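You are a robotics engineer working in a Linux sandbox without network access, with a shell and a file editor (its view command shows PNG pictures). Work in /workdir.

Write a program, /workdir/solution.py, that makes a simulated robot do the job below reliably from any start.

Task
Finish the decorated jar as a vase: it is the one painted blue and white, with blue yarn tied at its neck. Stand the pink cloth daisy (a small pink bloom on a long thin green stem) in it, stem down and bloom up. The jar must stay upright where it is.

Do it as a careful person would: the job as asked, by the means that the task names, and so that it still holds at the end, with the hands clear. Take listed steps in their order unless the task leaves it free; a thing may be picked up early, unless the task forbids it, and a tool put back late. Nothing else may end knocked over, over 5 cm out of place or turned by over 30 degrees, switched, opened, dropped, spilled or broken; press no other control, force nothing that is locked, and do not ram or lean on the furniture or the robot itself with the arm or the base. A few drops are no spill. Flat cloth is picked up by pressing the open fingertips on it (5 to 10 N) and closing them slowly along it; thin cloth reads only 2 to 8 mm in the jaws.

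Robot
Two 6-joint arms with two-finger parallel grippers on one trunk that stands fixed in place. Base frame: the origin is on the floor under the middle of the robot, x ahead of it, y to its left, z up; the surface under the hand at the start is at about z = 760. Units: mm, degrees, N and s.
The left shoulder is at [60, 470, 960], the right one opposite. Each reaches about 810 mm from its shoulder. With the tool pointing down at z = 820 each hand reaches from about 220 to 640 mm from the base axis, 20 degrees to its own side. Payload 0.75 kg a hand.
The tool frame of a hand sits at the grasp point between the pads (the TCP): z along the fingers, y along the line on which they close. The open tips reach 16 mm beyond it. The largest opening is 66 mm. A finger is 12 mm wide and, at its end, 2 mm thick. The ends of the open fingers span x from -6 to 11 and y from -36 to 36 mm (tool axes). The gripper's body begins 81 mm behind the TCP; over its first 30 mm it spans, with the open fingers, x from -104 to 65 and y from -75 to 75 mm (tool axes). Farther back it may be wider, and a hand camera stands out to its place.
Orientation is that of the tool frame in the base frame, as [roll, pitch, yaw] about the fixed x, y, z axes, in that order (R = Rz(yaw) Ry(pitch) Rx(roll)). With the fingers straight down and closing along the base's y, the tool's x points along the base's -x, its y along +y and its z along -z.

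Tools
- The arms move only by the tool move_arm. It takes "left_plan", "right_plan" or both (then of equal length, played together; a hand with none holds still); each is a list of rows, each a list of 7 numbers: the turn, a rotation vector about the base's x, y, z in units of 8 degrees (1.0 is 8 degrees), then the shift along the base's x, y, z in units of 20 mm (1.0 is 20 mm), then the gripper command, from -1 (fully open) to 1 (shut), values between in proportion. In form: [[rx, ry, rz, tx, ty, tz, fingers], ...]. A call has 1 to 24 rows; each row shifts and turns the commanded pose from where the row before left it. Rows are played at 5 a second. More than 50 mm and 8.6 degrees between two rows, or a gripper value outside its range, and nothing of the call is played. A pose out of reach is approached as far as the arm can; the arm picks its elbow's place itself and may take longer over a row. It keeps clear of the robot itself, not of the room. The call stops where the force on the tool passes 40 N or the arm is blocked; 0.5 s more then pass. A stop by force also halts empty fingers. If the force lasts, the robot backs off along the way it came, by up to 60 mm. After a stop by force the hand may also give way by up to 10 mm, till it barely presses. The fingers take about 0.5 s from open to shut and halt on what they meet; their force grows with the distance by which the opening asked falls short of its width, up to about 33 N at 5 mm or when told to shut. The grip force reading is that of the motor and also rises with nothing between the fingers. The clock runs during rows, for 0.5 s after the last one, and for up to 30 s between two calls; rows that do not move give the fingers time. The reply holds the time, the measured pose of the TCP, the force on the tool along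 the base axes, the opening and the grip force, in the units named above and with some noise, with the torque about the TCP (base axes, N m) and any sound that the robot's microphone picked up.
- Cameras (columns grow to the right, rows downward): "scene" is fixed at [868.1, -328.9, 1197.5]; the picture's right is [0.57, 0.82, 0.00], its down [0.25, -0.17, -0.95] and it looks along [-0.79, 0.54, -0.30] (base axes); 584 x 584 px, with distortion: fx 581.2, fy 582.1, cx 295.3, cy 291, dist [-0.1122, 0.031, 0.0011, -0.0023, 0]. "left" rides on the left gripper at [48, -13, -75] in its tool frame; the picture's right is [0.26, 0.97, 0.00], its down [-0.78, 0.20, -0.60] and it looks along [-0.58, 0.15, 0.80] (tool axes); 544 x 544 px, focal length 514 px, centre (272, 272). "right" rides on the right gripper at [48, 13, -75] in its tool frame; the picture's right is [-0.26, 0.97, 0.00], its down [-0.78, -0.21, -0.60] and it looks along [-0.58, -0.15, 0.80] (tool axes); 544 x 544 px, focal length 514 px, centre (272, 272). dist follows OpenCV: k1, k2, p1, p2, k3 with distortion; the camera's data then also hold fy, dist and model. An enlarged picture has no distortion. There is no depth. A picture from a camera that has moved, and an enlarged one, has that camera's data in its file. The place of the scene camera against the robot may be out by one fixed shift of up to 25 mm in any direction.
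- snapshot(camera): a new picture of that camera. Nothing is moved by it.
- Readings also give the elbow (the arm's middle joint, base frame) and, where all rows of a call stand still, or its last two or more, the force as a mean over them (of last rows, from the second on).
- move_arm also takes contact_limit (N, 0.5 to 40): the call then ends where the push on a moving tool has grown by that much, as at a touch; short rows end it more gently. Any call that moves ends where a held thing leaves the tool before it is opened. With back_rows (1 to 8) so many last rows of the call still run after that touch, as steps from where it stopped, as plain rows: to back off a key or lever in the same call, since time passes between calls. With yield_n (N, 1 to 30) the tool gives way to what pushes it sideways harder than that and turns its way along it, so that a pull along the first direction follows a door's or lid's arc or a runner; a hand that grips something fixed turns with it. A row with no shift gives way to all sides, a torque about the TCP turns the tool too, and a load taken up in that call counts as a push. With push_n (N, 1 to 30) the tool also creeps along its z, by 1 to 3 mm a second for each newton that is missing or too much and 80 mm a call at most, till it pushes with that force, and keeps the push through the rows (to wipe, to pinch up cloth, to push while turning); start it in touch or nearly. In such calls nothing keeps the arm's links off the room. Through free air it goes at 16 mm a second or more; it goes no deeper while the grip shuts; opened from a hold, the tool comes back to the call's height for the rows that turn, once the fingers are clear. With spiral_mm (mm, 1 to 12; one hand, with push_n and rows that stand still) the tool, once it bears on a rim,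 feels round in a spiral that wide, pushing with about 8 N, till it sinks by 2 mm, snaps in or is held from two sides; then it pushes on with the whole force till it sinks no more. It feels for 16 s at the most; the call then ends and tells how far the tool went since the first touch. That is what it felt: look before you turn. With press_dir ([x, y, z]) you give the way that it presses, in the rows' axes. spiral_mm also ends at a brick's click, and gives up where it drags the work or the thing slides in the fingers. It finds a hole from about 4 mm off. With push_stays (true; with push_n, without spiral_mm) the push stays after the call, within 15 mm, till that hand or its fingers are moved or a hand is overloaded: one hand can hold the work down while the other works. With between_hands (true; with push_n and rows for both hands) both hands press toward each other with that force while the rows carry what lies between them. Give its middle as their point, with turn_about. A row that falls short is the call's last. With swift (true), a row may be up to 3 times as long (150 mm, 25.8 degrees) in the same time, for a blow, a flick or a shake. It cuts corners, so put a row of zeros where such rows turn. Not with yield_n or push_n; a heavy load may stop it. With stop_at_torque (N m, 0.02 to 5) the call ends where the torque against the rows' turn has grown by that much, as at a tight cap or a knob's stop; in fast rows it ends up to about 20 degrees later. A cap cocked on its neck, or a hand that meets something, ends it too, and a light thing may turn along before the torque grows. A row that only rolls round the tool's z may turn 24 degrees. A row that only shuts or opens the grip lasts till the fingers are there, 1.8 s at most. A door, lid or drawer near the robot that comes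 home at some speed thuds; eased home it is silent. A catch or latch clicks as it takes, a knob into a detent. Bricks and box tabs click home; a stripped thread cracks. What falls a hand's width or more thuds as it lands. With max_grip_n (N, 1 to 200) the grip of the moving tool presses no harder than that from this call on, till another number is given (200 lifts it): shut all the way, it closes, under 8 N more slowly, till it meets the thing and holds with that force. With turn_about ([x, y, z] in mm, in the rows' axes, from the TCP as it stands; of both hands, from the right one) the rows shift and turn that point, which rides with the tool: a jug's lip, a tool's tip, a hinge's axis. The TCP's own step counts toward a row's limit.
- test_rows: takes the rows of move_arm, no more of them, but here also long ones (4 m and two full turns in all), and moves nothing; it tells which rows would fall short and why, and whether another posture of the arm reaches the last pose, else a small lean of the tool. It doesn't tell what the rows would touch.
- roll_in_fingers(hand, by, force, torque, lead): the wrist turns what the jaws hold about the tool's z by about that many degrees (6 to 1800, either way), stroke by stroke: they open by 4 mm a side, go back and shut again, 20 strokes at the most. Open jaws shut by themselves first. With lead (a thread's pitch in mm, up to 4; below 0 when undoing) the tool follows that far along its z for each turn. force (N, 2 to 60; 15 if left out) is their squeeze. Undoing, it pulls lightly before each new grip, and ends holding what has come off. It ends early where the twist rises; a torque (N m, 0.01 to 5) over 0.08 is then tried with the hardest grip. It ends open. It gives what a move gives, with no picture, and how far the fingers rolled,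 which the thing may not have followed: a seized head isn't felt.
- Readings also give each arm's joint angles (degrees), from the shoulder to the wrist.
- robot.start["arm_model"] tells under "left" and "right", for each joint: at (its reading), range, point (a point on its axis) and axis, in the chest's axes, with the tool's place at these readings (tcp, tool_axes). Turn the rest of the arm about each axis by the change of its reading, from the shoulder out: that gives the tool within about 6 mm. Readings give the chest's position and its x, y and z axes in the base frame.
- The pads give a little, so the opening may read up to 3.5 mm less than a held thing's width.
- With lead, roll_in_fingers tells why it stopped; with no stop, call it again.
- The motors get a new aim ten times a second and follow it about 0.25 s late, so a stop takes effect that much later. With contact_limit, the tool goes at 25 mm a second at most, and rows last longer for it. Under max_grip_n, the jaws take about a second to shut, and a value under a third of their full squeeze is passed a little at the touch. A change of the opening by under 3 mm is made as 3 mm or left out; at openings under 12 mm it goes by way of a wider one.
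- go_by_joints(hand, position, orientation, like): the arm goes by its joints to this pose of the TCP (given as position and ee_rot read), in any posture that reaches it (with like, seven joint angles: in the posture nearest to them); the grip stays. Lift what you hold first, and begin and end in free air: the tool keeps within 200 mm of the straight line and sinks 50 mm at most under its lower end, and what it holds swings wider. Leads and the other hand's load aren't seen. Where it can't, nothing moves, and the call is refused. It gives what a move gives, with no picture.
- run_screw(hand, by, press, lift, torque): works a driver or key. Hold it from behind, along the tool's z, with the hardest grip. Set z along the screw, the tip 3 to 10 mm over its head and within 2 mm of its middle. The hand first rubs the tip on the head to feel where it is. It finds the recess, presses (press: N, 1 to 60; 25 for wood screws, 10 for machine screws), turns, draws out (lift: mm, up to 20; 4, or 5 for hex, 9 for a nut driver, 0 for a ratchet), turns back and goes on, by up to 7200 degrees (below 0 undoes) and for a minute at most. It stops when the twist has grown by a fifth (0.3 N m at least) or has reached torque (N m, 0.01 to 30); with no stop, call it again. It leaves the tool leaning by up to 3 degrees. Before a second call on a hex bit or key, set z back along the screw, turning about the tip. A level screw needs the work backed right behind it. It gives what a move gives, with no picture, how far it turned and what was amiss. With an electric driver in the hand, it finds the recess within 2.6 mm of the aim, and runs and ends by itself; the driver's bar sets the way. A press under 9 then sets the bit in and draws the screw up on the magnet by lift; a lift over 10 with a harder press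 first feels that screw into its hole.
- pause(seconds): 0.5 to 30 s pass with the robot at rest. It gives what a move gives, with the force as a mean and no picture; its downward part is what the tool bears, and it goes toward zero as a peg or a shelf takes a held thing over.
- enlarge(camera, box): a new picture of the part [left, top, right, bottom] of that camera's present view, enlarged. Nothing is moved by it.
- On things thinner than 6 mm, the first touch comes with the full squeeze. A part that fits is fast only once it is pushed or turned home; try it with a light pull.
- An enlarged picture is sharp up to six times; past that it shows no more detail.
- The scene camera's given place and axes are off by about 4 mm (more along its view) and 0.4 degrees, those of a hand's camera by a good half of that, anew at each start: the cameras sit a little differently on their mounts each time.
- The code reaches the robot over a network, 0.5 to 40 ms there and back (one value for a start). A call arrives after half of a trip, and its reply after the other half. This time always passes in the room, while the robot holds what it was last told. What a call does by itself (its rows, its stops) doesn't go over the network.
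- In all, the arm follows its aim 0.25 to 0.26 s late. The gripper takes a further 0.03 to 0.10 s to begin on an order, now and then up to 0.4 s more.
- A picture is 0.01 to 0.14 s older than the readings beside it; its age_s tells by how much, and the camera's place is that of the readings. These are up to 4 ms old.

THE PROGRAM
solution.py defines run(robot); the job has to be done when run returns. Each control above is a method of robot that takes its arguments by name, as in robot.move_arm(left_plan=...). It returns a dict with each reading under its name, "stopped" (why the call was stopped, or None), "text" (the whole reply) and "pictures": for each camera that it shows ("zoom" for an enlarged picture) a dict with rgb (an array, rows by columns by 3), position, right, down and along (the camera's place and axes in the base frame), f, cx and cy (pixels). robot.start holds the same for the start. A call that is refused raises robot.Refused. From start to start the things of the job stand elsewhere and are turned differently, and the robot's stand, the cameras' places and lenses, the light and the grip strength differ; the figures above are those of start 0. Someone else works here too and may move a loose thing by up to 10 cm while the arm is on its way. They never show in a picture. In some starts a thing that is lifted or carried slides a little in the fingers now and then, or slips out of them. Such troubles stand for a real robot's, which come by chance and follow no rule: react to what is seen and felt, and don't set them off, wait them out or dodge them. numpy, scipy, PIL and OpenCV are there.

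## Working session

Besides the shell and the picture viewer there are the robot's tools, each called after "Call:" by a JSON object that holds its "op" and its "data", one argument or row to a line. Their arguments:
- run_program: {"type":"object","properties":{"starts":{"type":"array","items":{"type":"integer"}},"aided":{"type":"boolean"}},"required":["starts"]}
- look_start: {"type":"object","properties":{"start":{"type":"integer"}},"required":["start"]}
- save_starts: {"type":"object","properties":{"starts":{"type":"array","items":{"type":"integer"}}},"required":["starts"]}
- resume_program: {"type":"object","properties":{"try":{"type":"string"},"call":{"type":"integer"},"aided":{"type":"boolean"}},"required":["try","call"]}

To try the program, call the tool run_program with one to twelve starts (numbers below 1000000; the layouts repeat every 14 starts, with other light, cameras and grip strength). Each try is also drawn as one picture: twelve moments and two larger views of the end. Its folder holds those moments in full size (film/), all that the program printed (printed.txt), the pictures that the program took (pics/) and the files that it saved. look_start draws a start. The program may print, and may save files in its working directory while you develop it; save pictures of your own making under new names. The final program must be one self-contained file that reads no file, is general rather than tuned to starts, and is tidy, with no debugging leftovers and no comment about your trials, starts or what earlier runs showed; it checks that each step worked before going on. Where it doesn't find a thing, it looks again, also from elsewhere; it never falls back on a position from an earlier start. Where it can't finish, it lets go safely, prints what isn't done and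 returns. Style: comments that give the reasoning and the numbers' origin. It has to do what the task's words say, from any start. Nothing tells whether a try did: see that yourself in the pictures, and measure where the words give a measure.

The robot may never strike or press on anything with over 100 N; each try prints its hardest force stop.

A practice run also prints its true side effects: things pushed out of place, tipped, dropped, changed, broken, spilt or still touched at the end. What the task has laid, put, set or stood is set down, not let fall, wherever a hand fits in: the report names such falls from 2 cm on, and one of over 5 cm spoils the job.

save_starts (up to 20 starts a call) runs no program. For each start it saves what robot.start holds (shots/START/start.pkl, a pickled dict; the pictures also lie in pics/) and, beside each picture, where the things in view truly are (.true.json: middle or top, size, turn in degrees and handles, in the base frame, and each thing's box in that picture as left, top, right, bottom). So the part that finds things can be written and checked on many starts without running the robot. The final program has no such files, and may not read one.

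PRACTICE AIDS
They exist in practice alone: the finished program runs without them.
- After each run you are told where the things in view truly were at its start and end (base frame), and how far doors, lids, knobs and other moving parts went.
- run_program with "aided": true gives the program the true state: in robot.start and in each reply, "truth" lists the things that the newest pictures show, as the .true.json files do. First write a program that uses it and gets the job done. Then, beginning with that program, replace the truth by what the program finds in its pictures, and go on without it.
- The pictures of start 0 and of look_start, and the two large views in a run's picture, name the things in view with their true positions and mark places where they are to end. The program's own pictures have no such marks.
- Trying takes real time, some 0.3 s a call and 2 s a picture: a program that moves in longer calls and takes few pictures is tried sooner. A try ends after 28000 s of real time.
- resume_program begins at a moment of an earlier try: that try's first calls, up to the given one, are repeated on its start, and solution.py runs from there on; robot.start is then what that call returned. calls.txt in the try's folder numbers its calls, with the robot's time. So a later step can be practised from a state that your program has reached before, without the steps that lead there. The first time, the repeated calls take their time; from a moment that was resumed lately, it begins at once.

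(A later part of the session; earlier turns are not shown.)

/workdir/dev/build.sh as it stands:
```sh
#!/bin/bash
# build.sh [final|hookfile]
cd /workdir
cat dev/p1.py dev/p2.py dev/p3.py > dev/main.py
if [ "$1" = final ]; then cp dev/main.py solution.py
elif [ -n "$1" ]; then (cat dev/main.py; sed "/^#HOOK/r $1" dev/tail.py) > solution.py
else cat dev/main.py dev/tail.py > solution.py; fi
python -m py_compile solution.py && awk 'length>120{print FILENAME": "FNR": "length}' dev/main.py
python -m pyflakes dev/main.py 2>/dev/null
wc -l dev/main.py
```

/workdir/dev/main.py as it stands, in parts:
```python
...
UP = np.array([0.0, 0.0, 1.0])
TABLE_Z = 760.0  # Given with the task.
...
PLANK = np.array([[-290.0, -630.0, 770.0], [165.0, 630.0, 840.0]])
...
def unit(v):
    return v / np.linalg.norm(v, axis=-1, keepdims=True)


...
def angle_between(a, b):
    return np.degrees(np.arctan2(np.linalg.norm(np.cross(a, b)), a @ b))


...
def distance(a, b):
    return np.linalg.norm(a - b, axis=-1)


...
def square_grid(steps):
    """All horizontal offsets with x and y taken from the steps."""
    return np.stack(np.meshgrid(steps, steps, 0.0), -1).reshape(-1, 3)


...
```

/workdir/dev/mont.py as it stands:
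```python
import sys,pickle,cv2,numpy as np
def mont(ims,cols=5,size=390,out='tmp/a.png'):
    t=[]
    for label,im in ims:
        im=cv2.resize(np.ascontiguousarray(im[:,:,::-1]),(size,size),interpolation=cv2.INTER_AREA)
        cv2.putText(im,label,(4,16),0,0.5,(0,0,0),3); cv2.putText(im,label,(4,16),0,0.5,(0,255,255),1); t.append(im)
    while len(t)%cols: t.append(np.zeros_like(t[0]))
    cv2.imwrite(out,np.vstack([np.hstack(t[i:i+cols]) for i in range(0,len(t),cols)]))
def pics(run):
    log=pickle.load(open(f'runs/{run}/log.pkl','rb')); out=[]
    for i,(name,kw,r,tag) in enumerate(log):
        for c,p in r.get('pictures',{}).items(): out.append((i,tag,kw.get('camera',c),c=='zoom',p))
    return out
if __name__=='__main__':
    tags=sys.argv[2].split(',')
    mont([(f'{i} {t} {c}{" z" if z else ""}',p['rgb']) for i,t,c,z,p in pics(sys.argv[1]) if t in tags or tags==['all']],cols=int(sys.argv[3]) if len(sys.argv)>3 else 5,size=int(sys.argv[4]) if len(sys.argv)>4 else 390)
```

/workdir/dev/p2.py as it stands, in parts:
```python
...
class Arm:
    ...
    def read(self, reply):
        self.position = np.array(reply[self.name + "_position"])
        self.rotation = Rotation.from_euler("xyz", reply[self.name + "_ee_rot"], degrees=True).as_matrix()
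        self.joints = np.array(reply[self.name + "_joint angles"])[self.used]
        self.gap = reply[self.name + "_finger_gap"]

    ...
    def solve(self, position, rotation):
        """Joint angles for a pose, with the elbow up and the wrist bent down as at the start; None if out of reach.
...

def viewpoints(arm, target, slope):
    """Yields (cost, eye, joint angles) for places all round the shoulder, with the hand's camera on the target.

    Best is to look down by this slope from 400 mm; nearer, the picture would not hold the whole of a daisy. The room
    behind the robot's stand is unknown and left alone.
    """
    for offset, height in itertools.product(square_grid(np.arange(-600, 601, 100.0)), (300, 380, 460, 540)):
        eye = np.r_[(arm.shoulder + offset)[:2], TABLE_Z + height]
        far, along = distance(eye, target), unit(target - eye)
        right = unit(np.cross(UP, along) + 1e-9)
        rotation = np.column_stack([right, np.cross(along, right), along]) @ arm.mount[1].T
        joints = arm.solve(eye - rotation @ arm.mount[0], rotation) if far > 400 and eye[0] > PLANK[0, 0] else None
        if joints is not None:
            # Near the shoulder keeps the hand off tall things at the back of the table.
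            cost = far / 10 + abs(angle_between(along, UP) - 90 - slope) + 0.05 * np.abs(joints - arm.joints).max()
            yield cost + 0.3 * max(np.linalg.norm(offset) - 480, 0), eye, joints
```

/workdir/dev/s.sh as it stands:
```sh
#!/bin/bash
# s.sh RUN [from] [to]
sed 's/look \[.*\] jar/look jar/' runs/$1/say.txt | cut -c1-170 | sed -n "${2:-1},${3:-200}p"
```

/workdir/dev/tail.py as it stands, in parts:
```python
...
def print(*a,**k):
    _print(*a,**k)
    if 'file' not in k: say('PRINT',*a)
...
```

View /workdir/tmp/a.png

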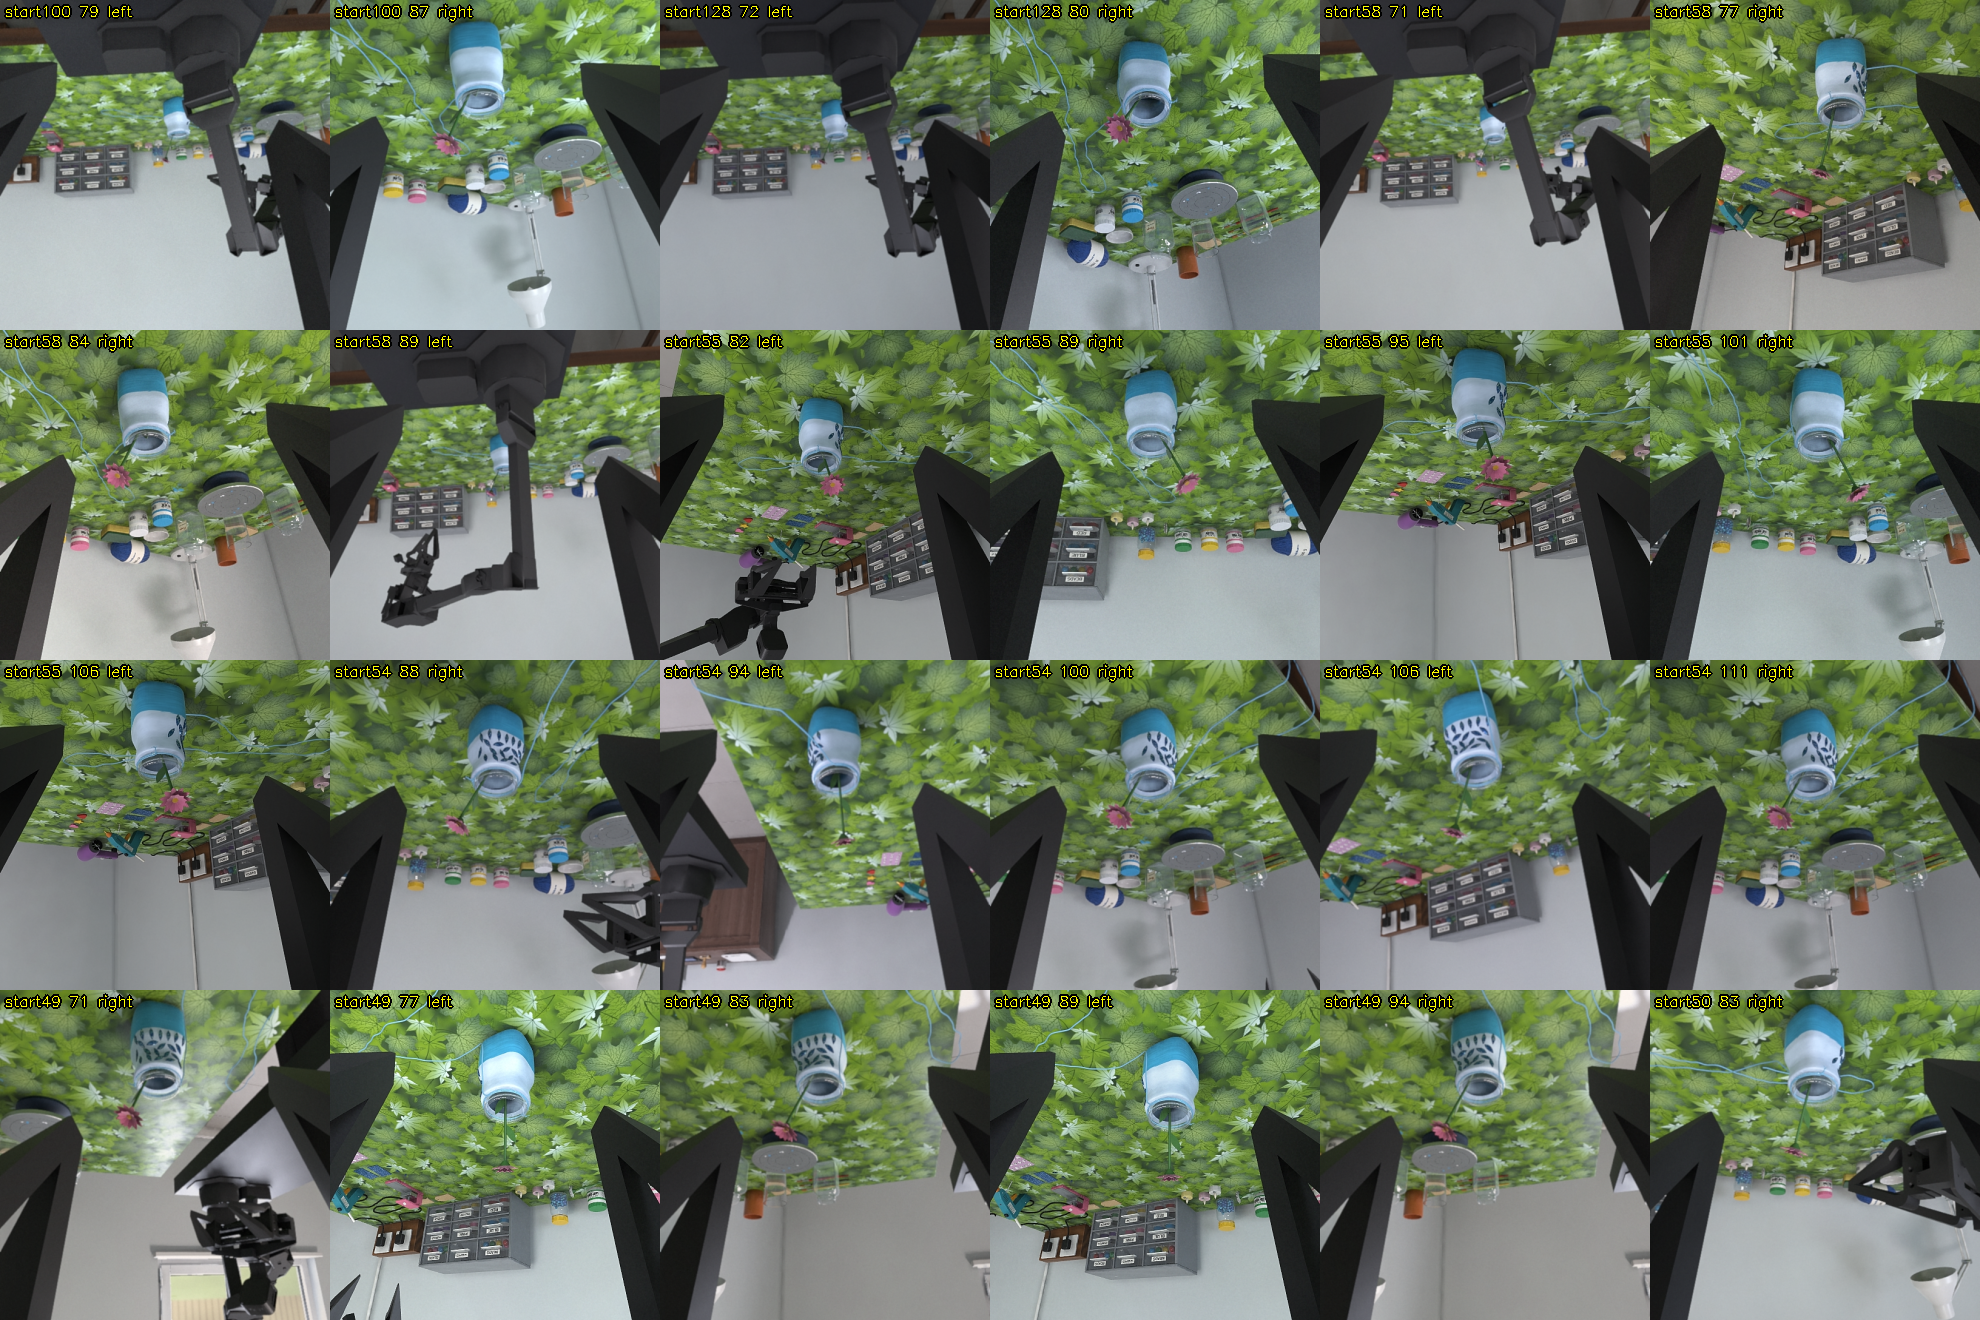

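```bash
cd /workdir && python - <<'E'
import sys; sys.path.insert(0,'/workdir/dev')
from mont import *
np.set_printoptions(precision=0,suppress=True)
def ray(run,i,u,v):
    p=[p for k,t,c,z,p in pics(run) if k==i][0]
    u*=544/330; v*=544/330
    d=np.array(p['along'])+np.array(p['right'])*(u-272)/p['f']+np.array(p['down'])*(v-272)/p['f']
    return np.array(p['position']),d/np.linalg.norm(d)
for run,i,base,head in [('014_start100',87,(198,203),(199,290)),('013_start58',84,(188,222),(193,308)),('013_start55',101,(268,220),(272,308)),('013_start54',100,(166,236),(168,322))]:
    e,d=ray(run,i,*base); b=e+d*(770-e[2])/d[2]
    e,d=ray(run,i,*head); print(run,'eye',e,'base',b,'head at 700,800,900:',e+700*d,e+800*d,e+900*d)
E
```

```text
014_start100 eye [-240. -668. 1158.] base [  648. -1404.   770.] head at 700,800,900: [  289. -1124.  1112.] [  364. -1190.  1105.] [  440. -1255.  1098.]
013_start58 eye [-240. -675. 1185.] base [  657. -1411.   770.] head at 700,800,900: [  296. -1121.  1119.] [  372. -1185.  1109.] [  449. -1248.  1100.]
013_start55 eye [ 162. -500. 1177.] base [946. 417. 770.] head at 700,800,900: [ 634.   14. 1118.] [ 701.   87. 1110.] [ 769.  161. 1101.]
013_start54 eye [ 208. -342. 1177.] base [1086.  551.  770.] head at 700,800,900: [ 697.  156. 1127.] [ 767.  227. 1120.] [ 837.  299. 1113.]
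```

```bash
cd /workdir && python - <<'E'
s=open('dev/p2.py').read()
a=s.index('def viewpoints(')
s=s[:a]+'''def viewpoints(arm, target, slope):
    """Yields (cost, eye, joint angles) for places all round the shoulder, with the hand's camera on the target.

    Best is to look down by this slope from 400 mm; nearer, the picture would not hold the whole of a daisy. The hand
    keeps to the space over the robot and the front of the table: half a metre out, and not behind the stand.
    """
    for offset, height in itertools.product(square_grid(np.arange(-500, 501, 100.0)), (300, 380, 460, 540)):
        eye = np.r_[(arm.shoulder + offset)[:2], TABLE_Z + height]
        far, along = distance(eye, target), unit(target - eye)
        if far > 400 and np.linalg.norm(offset) < 510 and eye[0] > PLANK[0, 0]:
            right = unit(np.cross(UP, along) + 1e-9)
            rotation = np.column_stack([right, np.cross(along, right), along]) @ arm.mount[1].T
            joints = arm.solve(eye - rotation @ arm.mount[0], rotation)
            if joints is not None:
                cost = far / 10 + abs(angle_between(along, UP) - 90 - slope) + 0.05 * np.abs(joints - arm.joints).max()
                yield cost, eye, joints


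'''
open('dev/p2.py','w').write(s)
E
dev/build.sh; python dev/e_view.py | awk '{for(i=1;i<=NF;i++) if($i=="spread") print $1, $(i+1), $(i+3)}' | sort -k2 -n | head -12
```

```text
1430 dev/main.py
side 10 97
side 14 104
side 15 42
side 18 109
side 18 22
side 18 34
side 19 54
side 20 14
side 20 20
side 21 14
side 21 34
side 21 58
```

Call:
{"op": "run_program", "data": {
  "starts": [70,71,73,74,75,76,77,78,79,80,81,82]
}}

```text
start 70: the program ran to its end; ended at 79 s after 91 calls; force stops 0; side effects: none; picture: runs/015_start70/film.png
truly, at the start (base frame, mm): cloth daisy middle [455.0, 115.0, 781.0], turned 91.0 degrees; leaf-patterned jar middle [405.0, -64.0, 827.0], turned -32.0 degrees; banding wheel head middle [630.0, 320.0, 814.0], turned to -0.0 degrees (shut 0.0, open 360.0)
truly, at the end (base frame, mm): cloth daisy middle [423.0, -69.0, 861.0], turned -65.0 degrees; leaf-patterned jar middle [405.0, -64.0, 827.0], turned -32.0 degrees
truly, parts that move: banding wheel head turns from 0 (shut) to 360 (open) degrees: -0 at the start, -0 to -0 on the way, -0 at the end
Trouble: the daisy is no longer where it was seen
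The daisy stands in the jar.
cpu 11

start 71: the program ran to its end; ended at 78 s after 90 calls; force stops 0; side effects: none; picture: runs/015_start71/film.png
truly, at the start (base frame, mm): cloth daisy middle [405.0, 232.0, 781.0], turned -93.0 degrees; leaf-patterned jar middle [536.0, -87.0, 827.0], turned 67.0 degrees; banding wheel head middle [630.0, 320.0, 814.0], turned to -0.0 degrees (shut 0.0, open 360.0)
truly, at the end (base frame, mm): cloth daisy middle [536.0, -84.0, 869.0], turned -10.0 degrees; leaf-patterned jar middle [536.0, -87.0, 827.0], turned 67.0 degrees; length of yarn middle [592.0, -238.0, 767.0]
truly, parts that move: banding wheel head turns from 0 (shut) to 360 (open) degrees: -0 at the start, -0 to -0 on the way, -0 at the end
Trouble: the left arm does not get to its place
The daisy stands in the jar.
cpu 9

start 73: the program ran to its end; ended at 82 s after 96 calls; force stops 0; side effects: none; picture: runs/015_start73/film.png
truly, at the start (base frame, mm): cloth daisy middle [390.0, 196.0, 780.0], turned -137.0 degrees; leaf-patterned jar middle [545.0, 79.0, 827.0], turned 99.0 degrees; length of yarn middle [465.0, 102.0, 767.0]
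truly, at the end (base frame, mm): cloth daisy middle [541.0, 75.0, 869.0], turned -76.0 degrees; leaf-patterned jar middle [545.0, 79.0, 827.0], turned 99.0 degrees; length of yarn middle [465.0, 102.0, 767.0]; banding wheel head middle [630.0, 520.0, 814.0], turned to -0.0 degrees (shut 0.0, open 360.0)
truly, parts that move: white tea light button slides from 0 (shut) to 2 (open) mm: -0 at the start, -0 to -0 on the way, -0 at the end; banding wheel head turns from 0 (shut) to 360 (open) degrees: -0 at the start, -0 to -0 on the way, -0 at the end
The daisy stands in the jar.
cpu 13

start 74: the program ran to its end; ended at 70 s after 82 calls; force stops 0; side effects: none; picture: runs/015_start74/film.png
truly, at the start (base frame, mm): cloth daisy middle [406.0, 242.0, 781.0], turned -35.0 degrees; leaf-patterned jar middle [411.0, -44.0, 827.0], turned 176.0 degrees; length of yarn middle [536.0, 59.0, 767.0]
truly, at the end (base frame, mm): cloth daisy middle [406.0, -46.0, 869.0], turned -84.0 degrees; leaf-patterned jar middle [411.0, -44.0, 827.0], turned 176.0 degrees; length of yarn middle [536.0, 59.0, 767.0]
truly, parts that move: banding wheel head turns from 0 (shut) to 360 (open) degrees: -0 at the start, -0 to -0 on the way, -0 at the end
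The daisy stands in the jar.
cpu 7

start 75: the program ran to its end; ended at 68 s after 81 calls; force stops 0; side effects: none; picture: runs/015_start75/film.png
truly, at the start (base frame, mm): cloth daisy middle [377.0, 164.0, 781.0], turned -150.0 degrees; leaf-patterned jar middle [488.0, -59.0, 827.0], turned -97.0 degrees; length of yarn middle [396.0, 74.0, 752.0]; banding wheel head middle [630.0, 320.0, 814.0], turned to -0.0 degrees (shut 0.0, open 360.0)
truly, at the end (base frame, mm): cloth daisy middle [484.0, -60.0, 868.0], turned -70.0 degrees; leaf-patterned jar middle [488.0, -59.0, 827.0], turned -97.0 degrees; length of yarn middle [396.0, 74.0, 752.0]; banding wheel head middle [630.0, 320.0, 814.0], turned to -0.0 degrees (shut 0.0, open 360.0)
truly, parts that move: banding wheel head turns from 0 (shut) to 360 (open) degrees: -0 at the start, -0 to -0 on the way, -0 at the end
The daisy stands in the jar.
cpu 9

start 76: the program ran to its end; ended at 76 s after 84 calls; force stops 0; side effects: none; picture: runs/015_start76/film.png
truly, at the start (base frame, mm): cloth daisy middle [498.0, 105.0, 781.0], turned 75.0 degrees; leaf-patterned jar middle [458.0, -85.0, 827.0], turned 63.0 degrees; length of yarn middle [487.0, -241.0, 708.0]
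truly, at the end (base frame, mm): cloth daisy middle [461.0, -71.0, 864.0], turned 10.0 degrees; leaf-patterned jar middle [458.0, -85.0, 827.0], turned 63.0 degrees; length of yarn middle [487.0, -241.0, 708.0]
truly, parts that move: banding wheel head turns from 0 (shut) to 360 (open) degrees: -0 at the start, -0 to -0 on the way, -0 at the end
The daisy stands in the jar.
cpu 8

start 77: the program ran to its end; ended at 74 s after 81 calls; force stops 0; side effects: none; picture: runs/015_start77/film.png
truly, at the start (base frame, mm): cloth daisy middle [419.0, 75.0, 781.0], turned 98.0 degrees; leaf-patterned jar middle [443.0, -114.0, 827.0], turned 1.0 degrees; length of yarn middle [327.0, -226.0, 767.0]
truly, at the end (base frame, mm): cloth daisy middle [440.0, -116.0, 868.0], turned -31.0 degrees; leaf-patterned jar middle [443.0, -114.0, 827.0], turned 1.0 degrees; length of yarn middle [327.0, -226.0, 767.0]
truly, parts that move: banding wheel head turns from 0 (shut) to 360 (open) degrees: -0 at the start, -0 to -0 on the way, -0 at the end
The daisy stands in the jar.
cpu 8

start 78: the program ran to its end; ended at 75 s after 99 calls; force stops 0; side effects: none; picture: runs/015_start78/film.png
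truly, at the start (base frame, mm): cloth daisy middle [459.0, 78.0, 781.0], turned 7.0 degrees; leaf-patterned jar middle [489.0, -51.0, 827.0], turned 152.0 degrees
truly, at the end (base frame, mm): cloth daisy middle [491.0, -45.0, 869.0], turned -11.0 degrees; leaf-patterned jar middle [489.0, -51.0, 827.0], turned 152.0 degrees; length of yarn middle [618.0, -169.0, 768.0]
truly, parts that move: banding wheel head turns from 0 (shut) to 360 (open) degrees: -0 at the start, -0 to -0 on the way, -0 at the end
The daisy stands in the jar.
cpu 9

start 79: the simulator could not run this start; take another

start 80: the program ran to its end; ended at 79 s after 92 calls; force stops 0; side effects: none; picture: runs/015_start80/film.png
truly, at the start (base frame, mm): cloth daisy middle [370.0, 248.0, 781.0], turned -93.0 degrees; leaf-patterned jar middle [473.0, -84.0, 827.0], turned -82.0 degrees; length of yarn middle [358.0, 28.0, 710.0]
truly, at the end (base frame, mm): cloth daisy middle [436.0, -66.0, 869.0], turned -15.0 degrees; leaf-patterned jar middle [435.0, -62.0, 827.0], turned -95.0 degrees; length of yarn middle [353.0, 32.0, 704.0]
truly, parts that move: banding wheel head turns from 0 (shut) to 360 (open) degrees: -0 at the start, -0 to -0 on the way, -0 at the end
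Trouble: the left arm does not get to its place
The daisy stands in the jar.
cpu 9

start 81: the program ran to its end; ended at 80 s after 96 calls; force stops 0; side effects: none; picture: runs/015_start81/film.png
truly, at the start (base frame, mm): cloth daisy middle [443.0, 162.0, 781.0], turned -106.0 degrees; leaf-patterned jar middle [503.0, -88.0, 827.0], turned -121.0 degrees; length of yarn middle [468.0, 69.0, 762.0]
truly, at the end (base frame, mm): cloth daisy middle [504.0, -93.0, 869.0], turned -16.0 degrees; leaf-patterned jar middle [503.0, -88.0, 827.0], turned -121.0 degrees; length of yarn middle [468.0, 69.0, 762.0]
truly, parts that move: banding wheel head turns from 0 (shut) to 360 (open) degrees: -0 at the start, -0 to -0 on the way, -0 at the end
The daisy stands in the jar.
cpu 8

start 82: the program ran to its end; ended at 87 s after 102 calls; force stops 1, the hardest at 40 N; side effects: none; picture: runs/015_start82/film.png
truly, at the start (base frame, mm): cloth daisy middle [361.0, 141.0, 775.0], turned -168.0 degrees; leaf-patterned jar middle [468.0, -87.0, 827.0], turned -109.0 degrees; length of yarn middle [401.0, 55.0, 732.0]
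truly, at the end (base frame, mm): cloth daisy middle [466.0, -87.0, 868.0], turned -75.0 degrees; leaf-patterned jar middle [468.0, -87.0, 827.0], turned -109.0 degrees; banding wheel head middle [680.0, 270.0, 814.0], turned to -0.0 degrees (shut 0.0, open 360.0); square glass jar middle [615.0, 445.0, 822.0], turned -90.0 degrees
truly, parts that move: banding wheel head turns from 0 (shut) to 360 (open) degrees: -0 at the start, -0 to -0 on the way, -0 at the end
The daisy stands in the jar.
cpu 10
```

```bash
cd /workdir && for s in 71 80 82; do echo == $s; dev/s.sh 015_start$s 1 200 | grep -vE "bloom|traces|resting"; done
```

```text
== 71
[4 2s] look jar [536.8 -84.9 760. ] 
[5 2s] spot [[403.  123.9 780.2]  [411.4 338.  762.4]] 
[5 2s] plan (64, 'left', (32, -1, 5, 0), 290) cpu 0.5 
[6 6s] aim right True [ 78.1  10.9  74.7 -27.5  90.2  63.7] 
[12 13s] look jar [536.3 -84.4 760. ] 
[12 13s]   lying moved [-3.9  0.2 -2.9] height [14.6  2.2] 
[14 16s]     settle left [-0.9  0.1  0.9] calls 2 
[18 18s] look jar [538.4 -82.4 760. ] 
[18 18s]   lying moved [-0.3  1.1 -0.1] height [14.6  1.9] 
[20 20s]     settle left [ 0.1  0.3 -0.4] calls 2 
[24 21s] look jar [538.6 -82.2 760. ] 
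[24 21s]   lying moved [ 0.7 -0.1  0.1] height [14.7  1.5] 
[25 22s]     settle left [0.5 1.7 0.3] calls 1 
[26 24s] fingers 0.4 gap 20.0 at [401.4 153.5 798.5] 
[28 26s]     settle left [-0.4  0.6  0.1] calls 2 
[29 29s] fingers 1.0 gap 1.4 at [401.2 156.5 782. ] 
[34 32s] look jar [538.8 -81.4 760. ] 
[34 32s] holds True gap 1.3 calls 0 
[37 34s] look jar [537.6 -83.1 760. ] 
[38 39s] holds True gap 1.3 calls 0 
[42 40s] look jar [538.6 -83.9 760. ] 
[42 40s]   held tip [ -3.9  -8.  210.8] moved [[ 3.   3.3  7.1]  [-5.2 -0.5  7.4]] tilt 3.1 swing 2 rimgap 34 
[44 43s] PRINT Trouble: the left arm does not get to its place 
[44 43s] holds True gap 1.3 calls 0 
[47 44s] look jar [537.6 -83.2 760. ] 
[48 48s] holds True gap 1.4 calls 0 
[52 49s] look jar [538.2 -83.1 760. ] 
[52 49s]   held tip [  2.3  -2.1 215.2] moved [[-10.6  -4.    1.3]  [ -1.   -9.7   1.7]] tilt 4.2 swing 4 rimgap 38 
[54 52s]     settle left [0.1 0.6 1.8] calls 2 
[54 52s] holds True gap 1.4 calls 0 
[58 54s] look jar [538.6 -82.9 760. ] 
[58 54s]   held tip [ -1.5  -4.9 155.2] moved [[-1.7  1.7 -3. ]  [-1.1 -5.1 -2.9]] tilt 1.5 swing 6 rimgap 40 
[60 56s]     settle left [-1.2  0.8 -0.4] calls 2 
[61 56s] holds True gap 0.0 calls 1 
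[65 57s] look jar [538.1 -82.9 760. ] 
[65 57s]   held tip [  3.    0.5 162.4] moved [[-0.1  0.4  2. ]  [ 1.6  0.8  2. ]] tilt 0.4 swing 6 rimgap 40 
[67 61s]     settle left [-1.2 -1.5  1.8] calls 2 
[68 61s] holds True gap 0.0 calls 1 
[73 62s] look jar [537.8 -84.3 760. ] 
[73 62s]   held tip [ -2.7   2.9 104.7] moved [[-0.5 -1.9 -3.6]  [-3.3  0.4 -3.6]] tilt 1.1 swing 5 rimgap 39 
[74 64s]     settle left [ 1.7  0.1 -2. ] calls 1 
[75 64s] holds True gap 0.0 calls 1 
[80 65s] look jar [538.1 -83.5 760. ] 
[80 65s]   held tip [-3.2  3.6 55.8] moved [[-0.4 -3.3 -1.3]  [-1.5  3.8 -1.2]] tilt 1.7 swing 3 rimgap 37 
[83 71s] fingers -1.0 gap 66.0 at [555.  -82.  955.4] 
[90 78s] look jar [537.7 -83.6 760. ] 
[90 78s]     stands_in True [ 53.3  -4.9 204.4] 
[90 78s] stands True 
[90 78s] PRINT The daisy stands in the jar. 
== 80
[4 1s] look jar [472.4 -81.2 760. ] 
[8 1s] spot [[366.4 137.  779.4]  [377.5 351.  761.6]] 
[8 1s] plan (35, 'left', (32, -1, 5, 0), 280) cpu 0.2 
[9 7s] aim right True [ 93.    9.4  76.6 -30.7  96.5  75.9] 
[16 13s] look jar [472.5 -85.  760. ] 
[16 13s]   lying moved [-1.2  0.3 -1.7] height [15.1  1.6] 
[18 16s]     settle left [-0.6  0.3  0.1] calls 2 
[22 17s] look jar [473.1 -84.9 760. ] 
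[22 17s]   lying moved [-0.  -3.1 -0.8] height [14.3  1.6] 
[23 19s]     settle left [ 0.3 -1.9 -0. ] calls 1 
[27 20s] look jar [473.5 -85.9 760. ] 
[27 20s]   lying moved [ 0.9  0.1 -0.3] height [14.1  1.4] 
[28 22s]     settle left [-0.6  1.6 -0.1] calls 1 
[29 23s] fingers 0.4 gap 20.0 at [369.  161.1 801.3] 
[31 25s]     settle left [0.8 0.5 0.9] calls 2 
[32 28s] fingers 1.0 gap 1.4 at [368.3 163.7 784.3] 
[37 31s] look jar [474.5 -82.9 760. ] 
[37 31s] holds True gap 1.4 calls 0 
[40 33s] look jar [473.8 -85.5 760. ] 
[42 40s] holds True gap 1.4 calls 0 
[46 40s] look jar [474.1 -84.6 760. ] 
[46 40s]   held tip [ 18.  -13.3 203.5] moved [[-0.2 -4.4 -5.5]  [14.  -2.6 -5. ]] tilt 4.1 swing 4 rimgap 35 
[48 44s] PRINT Trouble: the left arm does not get to its place 
[48 44s] holds True gap 1.4 calls 0 
[51 45s] look jar [473.8 -84.9 760. ] 
[52 50s] holds True gap 1.4 calls 0 
[56 51s] look jar [437.1 -60.9 760. ] 
[56 51s]   held tip [ 48.5 -32.7 224.8] moved [[-11.7  -5.3   4.6]  [  6.6 -15.9   6.2]] tilt 7.4 swing 7 rimgap 42 
[57 52s] holds True gap 1.4 calls 0 
[61 54s] look jar [437.2 -60.8 760. ] 
[61 54s]   held tip [ -0.1  -1.5 174. ] moved [[-1.1  1.4  0.9]  [-1.9  0.8  0.9]] tilt 1.7 swing 7 rimgap 42 
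[62 55s]     settle left [ 1.2 -0.8 -0.8] calls 1 
[62 55s] holds True gap 1.4 calls 0 
[66 56s] look jar [437.2 -60.6 760. ] 
[66 56s]   held tip [ -1.9   0.1 159.2] moved [[-0.8  0.9 -1.6]  [-0.  -0.2 -1.6]] tilt 0.4 swing 7 rimgap 42 
[69 61s]     settle left [-0.1 -0.3  1.2] calls 3 
[69 61s] holds True gap 1.4 calls 0 
[74 62s] look jar [437.1 -60.1 760. ] 
[74 62s]   held tip [ -0.8  -0.1 107.6] moved [[ 1.7  1.  -1.3]  [-1.1  0.5 -1.3]] tilt 0.8 swing 6 rimgap 42 
[77 66s]     settle left [-0.9 -1.   3.8] calls 3 
[77 66s] holds True gap 1.4 calls 0 
[82 67s] look jar [437.2 -60.5 760. ] 
[82 67s]   held tip [ 0.6  2.4 49.4] moved [[-0.5  0.2 -1.8]  [ 0.3  0.2 -1.8]] tilt 0.4 swing 6 rimgap 42 
[85 72s] fingers -1.0 gap 66.1 at [448.4 -57.3 960.7] 
[92 79s] look jar [437.2 -60.7 760. ] 
[92 79s]     stands_in True [ 52.2 -18.4 204.3] 
[92 79s] stands True 
[92 79s] PRINT The daisy stands in the jar. 
== 82
[4 2s] look jar [462.2 -84.  760. ] 
[7 2s] spot None 
[8 6s] aim right True [ 55.8  24.1  56.5   7.6 103.   46.4] 
[12 7s] look jar [463.5 -84.2 760. ] 
[14 7s] spot [[233.4 133.2 780.6]  [446.3 157.3 762.8]] 
[14 7s] plan (43, 'left', (32, -1, 5, 0), 280) cpu 0.3 
[15 11s] aim right True [ 62.  -19.9  91.9  -8.   93.6  13.9] 
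[24 21s] look jar [465.8 -88.4 760. ] 
[24 21s]   lying moved [ 14.9 -10.1 -10.4] height [7.6 2.6] 
[25 24s]     settle left [-0.8 -1.6 -0.5] calls 1 
[29 25s] look jar None 
[29 25s]   lying moved [ 2.  -1.3 -3.3] height [4.3 2.5] 
[30 27s]     settle left [1.2 0.3 0. ] calls 1 
[34 28s] look jar None 
[34 28s]   lying moved [ 0.  -0.1 -1.3] height [3.  2.6] 
[36 30s]     settle left [ 0.7 -0.7  0.3] calls 2 
[37 32s] fingers 0.4 gap 20.0 at [276.4 123.9 787.6] 
[40 35s]     settle left [-0.9  2.9 -5.5] calls 3 
[41 36s] STOPPED stopped in row 1 (left hand): the force on the tool passed its limit at 40 N (the readings are from after the stop); the commanded pose is now the measur
[42 38s] fingers 1.0 gap 1.4 at [279.2 118.3 777.9] 
[47 41s] look jar None 
[47 41s] holds True gap 1.4 calls 0 
[50 43s] look jar [462.7 -87.9 760. ] 
[52 50s] holds True gap 1.4 calls 0 
[57 51s] look jar [462.4 -85.  760. ] 
[57 51s]   held tip [  5.   -2.6 190.5] moved [[-16.6 -18.6 -18.3]  [  1.2   2.7 -16.1]] tilt 8.4 swing 7 rimgap 33 
[60 55s]     settle left [-0.8 -0.2  4. ] calls 3 
[60 55s] holds True gap 1.4 calls 0 
[65 56s] look jar [462.3 -84.8 760. ] 
[65 56s]   held tip [ -4.9   1.1 151.5] moved [[-2.5 -0.6 -4.6]  [-4.5  1.1 -4.6]] tilt 1.1 swing 7 rimgap 33 
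[67 58s]     settle left [1.  0.4 0.9] calls 2 
[67 58s] holds True gap 1.4 calls 0 
[72 59s] look jar [462.4 -84.9 760. ] 
[72 59s]   held tip [ -0.    0.4 159.9] moved [[ 1.2 -0.2  0.8]  [ 1.7 -0.   0.8]] tilt 0.2 swing 7 rimgap 33 
[74 63s]     settle left [ 1.5 -0.2  2.3] calls 2 
[74 63s] holds True gap 1.4 calls 0 
[79 64s] look jar [463.1 -85.3 760. ] 
[79 64s]   held tip [ -4.3   0.8 107.9] moved [[-2.   0.6  0.2]  [-2.1 -0.   0.2]] tilt 0.1 swing 7 rimgap 33 
[81 67s]     settle left [-0.1  0.3  0.2] calls 2 
[81 67s] holds True gap 1.4 calls 0 
[86 68s] look jar [463.1 -85.5 760. ] 
[86 68s]   held tip [-0.5 -2.5 56.6] moved [[-3.5  2.   1.7]  [-0.2 -2.5  1.8]] tilt 1.6 swing 7 rimgap 35 
[89 74s] fingers -1.0 gap 66.1 at [485.6 -71.4 971.4] 
[96 80s] look jar [462.7 -85.1 760. ] 
[97 85s] aim left True [ 11.8  19.5  42.6  28.3 111.9 -82.4] 
[102 86s] look jar [463.9 -85.4 760. ] 
[102 86s]     stands_in True [ 12.8 -51.7 198.7] 
[102 86s] stands True 
[102 86s] PRINT The daisy stands in the jar. 
```

View /workdir/runs/015_start80/film.png

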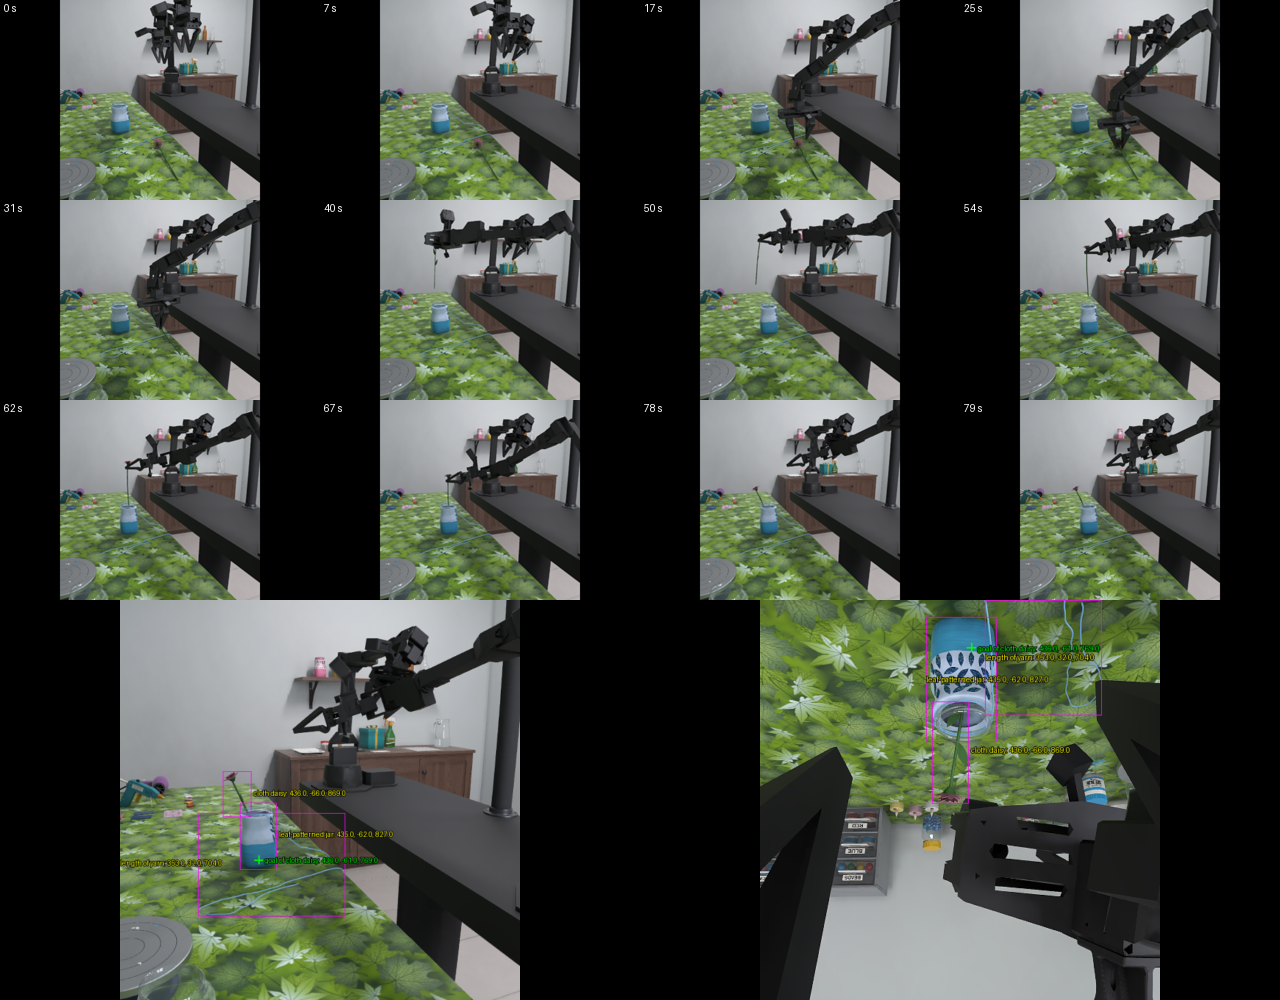

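```bash
cd /workdir && cat dev/rd.py; python dev/rd.py 015_start80 41 57; echo; python dev/rd.py 015_start71 38 54; echo; python dev/rd.py 015_start82 35 44
```

```text
import sys,pickle,numpy as np
np.set_printoptions(precision=1,suppress=True,linewidth=200)
log=pickle.load(open(f'runs/{sys.argv[1]}/log.pkl','rb')); a,b=int(sys.argv[2]),int(sys.argv[3])
for i,(n,kw,r,tag) in enumerate(log):
    if a<=i<=b and n=='move_arm':
        h='left' if 'left_plan' in kw else 'right'; rows=np.array(kw[h+'_plan'])
        print(i,h[0],len(rows),'d',rows[:,3:6].sum(0)*20,'r',rows[:,:3].sum(0)*8,'g',rows[-1,6],'->',np.array(r[h+'_position']),np.array(r[h+'_ee_rot']),'F',np.array(r[h+'_wrist_force']),'gap',r[h+'_finger_gap'],r[h+'_grasp_force'],r['stopped'] or '')
41 l 14 d [  54.5 -188.4  286.2] r [-61.2 -15.9  -5.9] g 1.0 -> [ 424.9  -28.4 1148.2] [156.6  57.4  71.7] F [-7.8  6.3 -5.9] gap 1.4 15.1 
42 l 14 d [ 53.1 -55.7  -9. ] r [-26.5  11.2   4.5] g 1.0 -> [ 476.1  -84.4 1154.4] [-178.9   86.3  102.6] F [ 0.4 -0.9  4.4] gap 1.4 15.6 
47 l 5 d [ -4.5  10.5 -42.7] r [ 0.9  4.  -1.2] g 1.0 -> [ 475.  -75. 1098.] [-145.9   82.6  134.9] F [ 7.3 -9.3  1.9] gap 1.4 15.1 
48 l 3 d [-3.2  1.1 13.3] r [-0.8 -0.4 -0.6] g 1.0 -> [ 473.7  -74.5 1096.8] [-143.1   81.9  137.2] F [ 2.  -3.9 -5.9] gap 1.4 15.1 
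52 l 22 d [-9.9 -5.5 48.5] r [ 10.8 -18.1  47. ] g 1.0 -> [ 461.9  -75.5 1169.5] [-152.3   85.7  178.1] F [-6.6 12.5 -0.6] gap 1.4 15.2 
57 l 4 d [-27.6  26.3 -27.4] r [1.3 7.3 9.9] g 1.0 -> [ 437.1  -57.7 1120. ] [-169.4   78.   170.7] F [ 10.8 -22.    0.6] gap 1.4 15.0 

38 l 24 d [ 137.8 -235.9  281.6] r [-89.1  -8.1  17.6] g 1.0 -> [ 539.   -83.6 1149.5] [-172.6   85.2  119.1] F [-15.5  12.4  -0.2] gap 1.3 16.5 
43 l 6 d [ -4.4   3.5 -50.6] r [ 1.4 -2.7 -1.9] g 1.0 -> [ 538.   -81.4 1093.7] [154.6  84.3  85. ] F [  9.4 -10.9   1.2] gap 1.3 17.2 
44 l 2 d [-3.2  1.4  5.4] r [-0.1 -0.  -0.5] g 1.0 -> [ 535.6  -81.2 1087.1] [162.9  83.7  92.5] F [ 10.9 -11.6  -3. ] gap 1.3 16.9 
48 l 16 d [-3.5 -1.6 47.7] r [ 5.  -8.4 39.6] g 1.0 -> [ 531.2  -77.3 1152.3] [136.3  84.4 106.4] F [-10.9  20.7  -2. ] gap 1.4 16.8 
53 l 6 d [ 10.5  -0.3 -54.9] r [ 0.8  4.1 -0.1] g 1.0 -> [ 538.5  -79.8 1104.1] [163.2  82.8 133. ] F [ 0.9 -4.3  4.7] gap 1.4 17.3 
54 l 2 d [ 3.   1.7 -6.5] r [0.8 0.7 0. ] g 1.0 -> [ 541.4  -78.7 1095.8] [161.4  81.5 131.3] F [-1.1 -0.8  3.3] gap 1.4 16.4 

35 l 2 d [ 2.5 -0.5  0.4] r [ 1.5 -0.2 -0.9] g -0.3 -> [275.9 126.9 785.9] [179.8  -1.3  17.7] F [-7.1 13.3  2. ] gap 43.0 0.1 
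36 l 2 d [ 1.5 -2.7  2.1] r [-0.2 -0.1 -0.2] g -0.3 -> [276.7 124.9 787.7] [179.9  -1.3  17.7] F [-7.6 13.4  2.7] gap 43.0 0.0 
37 l 6 d [0. 0. 0.] r [0. 0. 0.] g 0.4 -> [276.4 123.9 787.6] [179.8  -1.1  17.8] F [-2.1  3.6  3.2] gap 20.0 0.1 
38 l 3 d [  1.    0.3 -15.6] r [-0.1 -0.3 -0.3] g 0.4 -> [277.7 122.5 777.7] [179.4  -1.4  17.3] F [-4.   4.6 14.4] gap 18.7 0.1 
39 l 2 d [-0.3  1.7 -5.7] r [0.2 0.1 0.2] g 0.4 -> [278.1 121.7 777.7] [179.2  -1.4  17.2] F [-2.7  2.2 25.4] gap 17.1 0.1 
40 l 2 d [-0.7  2.5 -5.7] r [0.4 0.2 0.3] g 0.4 -> [278.3 121.3 777.5] [178.9  -1.6  17.2] F [-9.4 10.  32.2] gap 16.2 0.1 
41 l 6 d [0. 0. 0.] r [0. 0. 0.] g 1.0 -> [278.8 118.2 777.8] [178.2  -1.9  17. ] F [-2.4  2.9  1.1] gap 2.3 14.1 stopped in row 1 (left hand): the force on the tool passed its limit at 40 N (the readings are from after the stop); the commanded pose is now the measured one
42 l 6 d [0. 0. 0.] r [0. 0. 0.] g 1.0 -> [279.2 118.3 777.9] [178.2  -1.9  17.1] F [-2.1  5.8  0.3] gap 1.4 12.7 
43 l 9 d [-1.8  5.9 89.1] r [1.2 1.  0.5] g 1.0 -> [275.  125.7 854.7] [-179.    -0.8   17.9] F [-1.   0.7 -9.3] gap 1.4 13.2 
```

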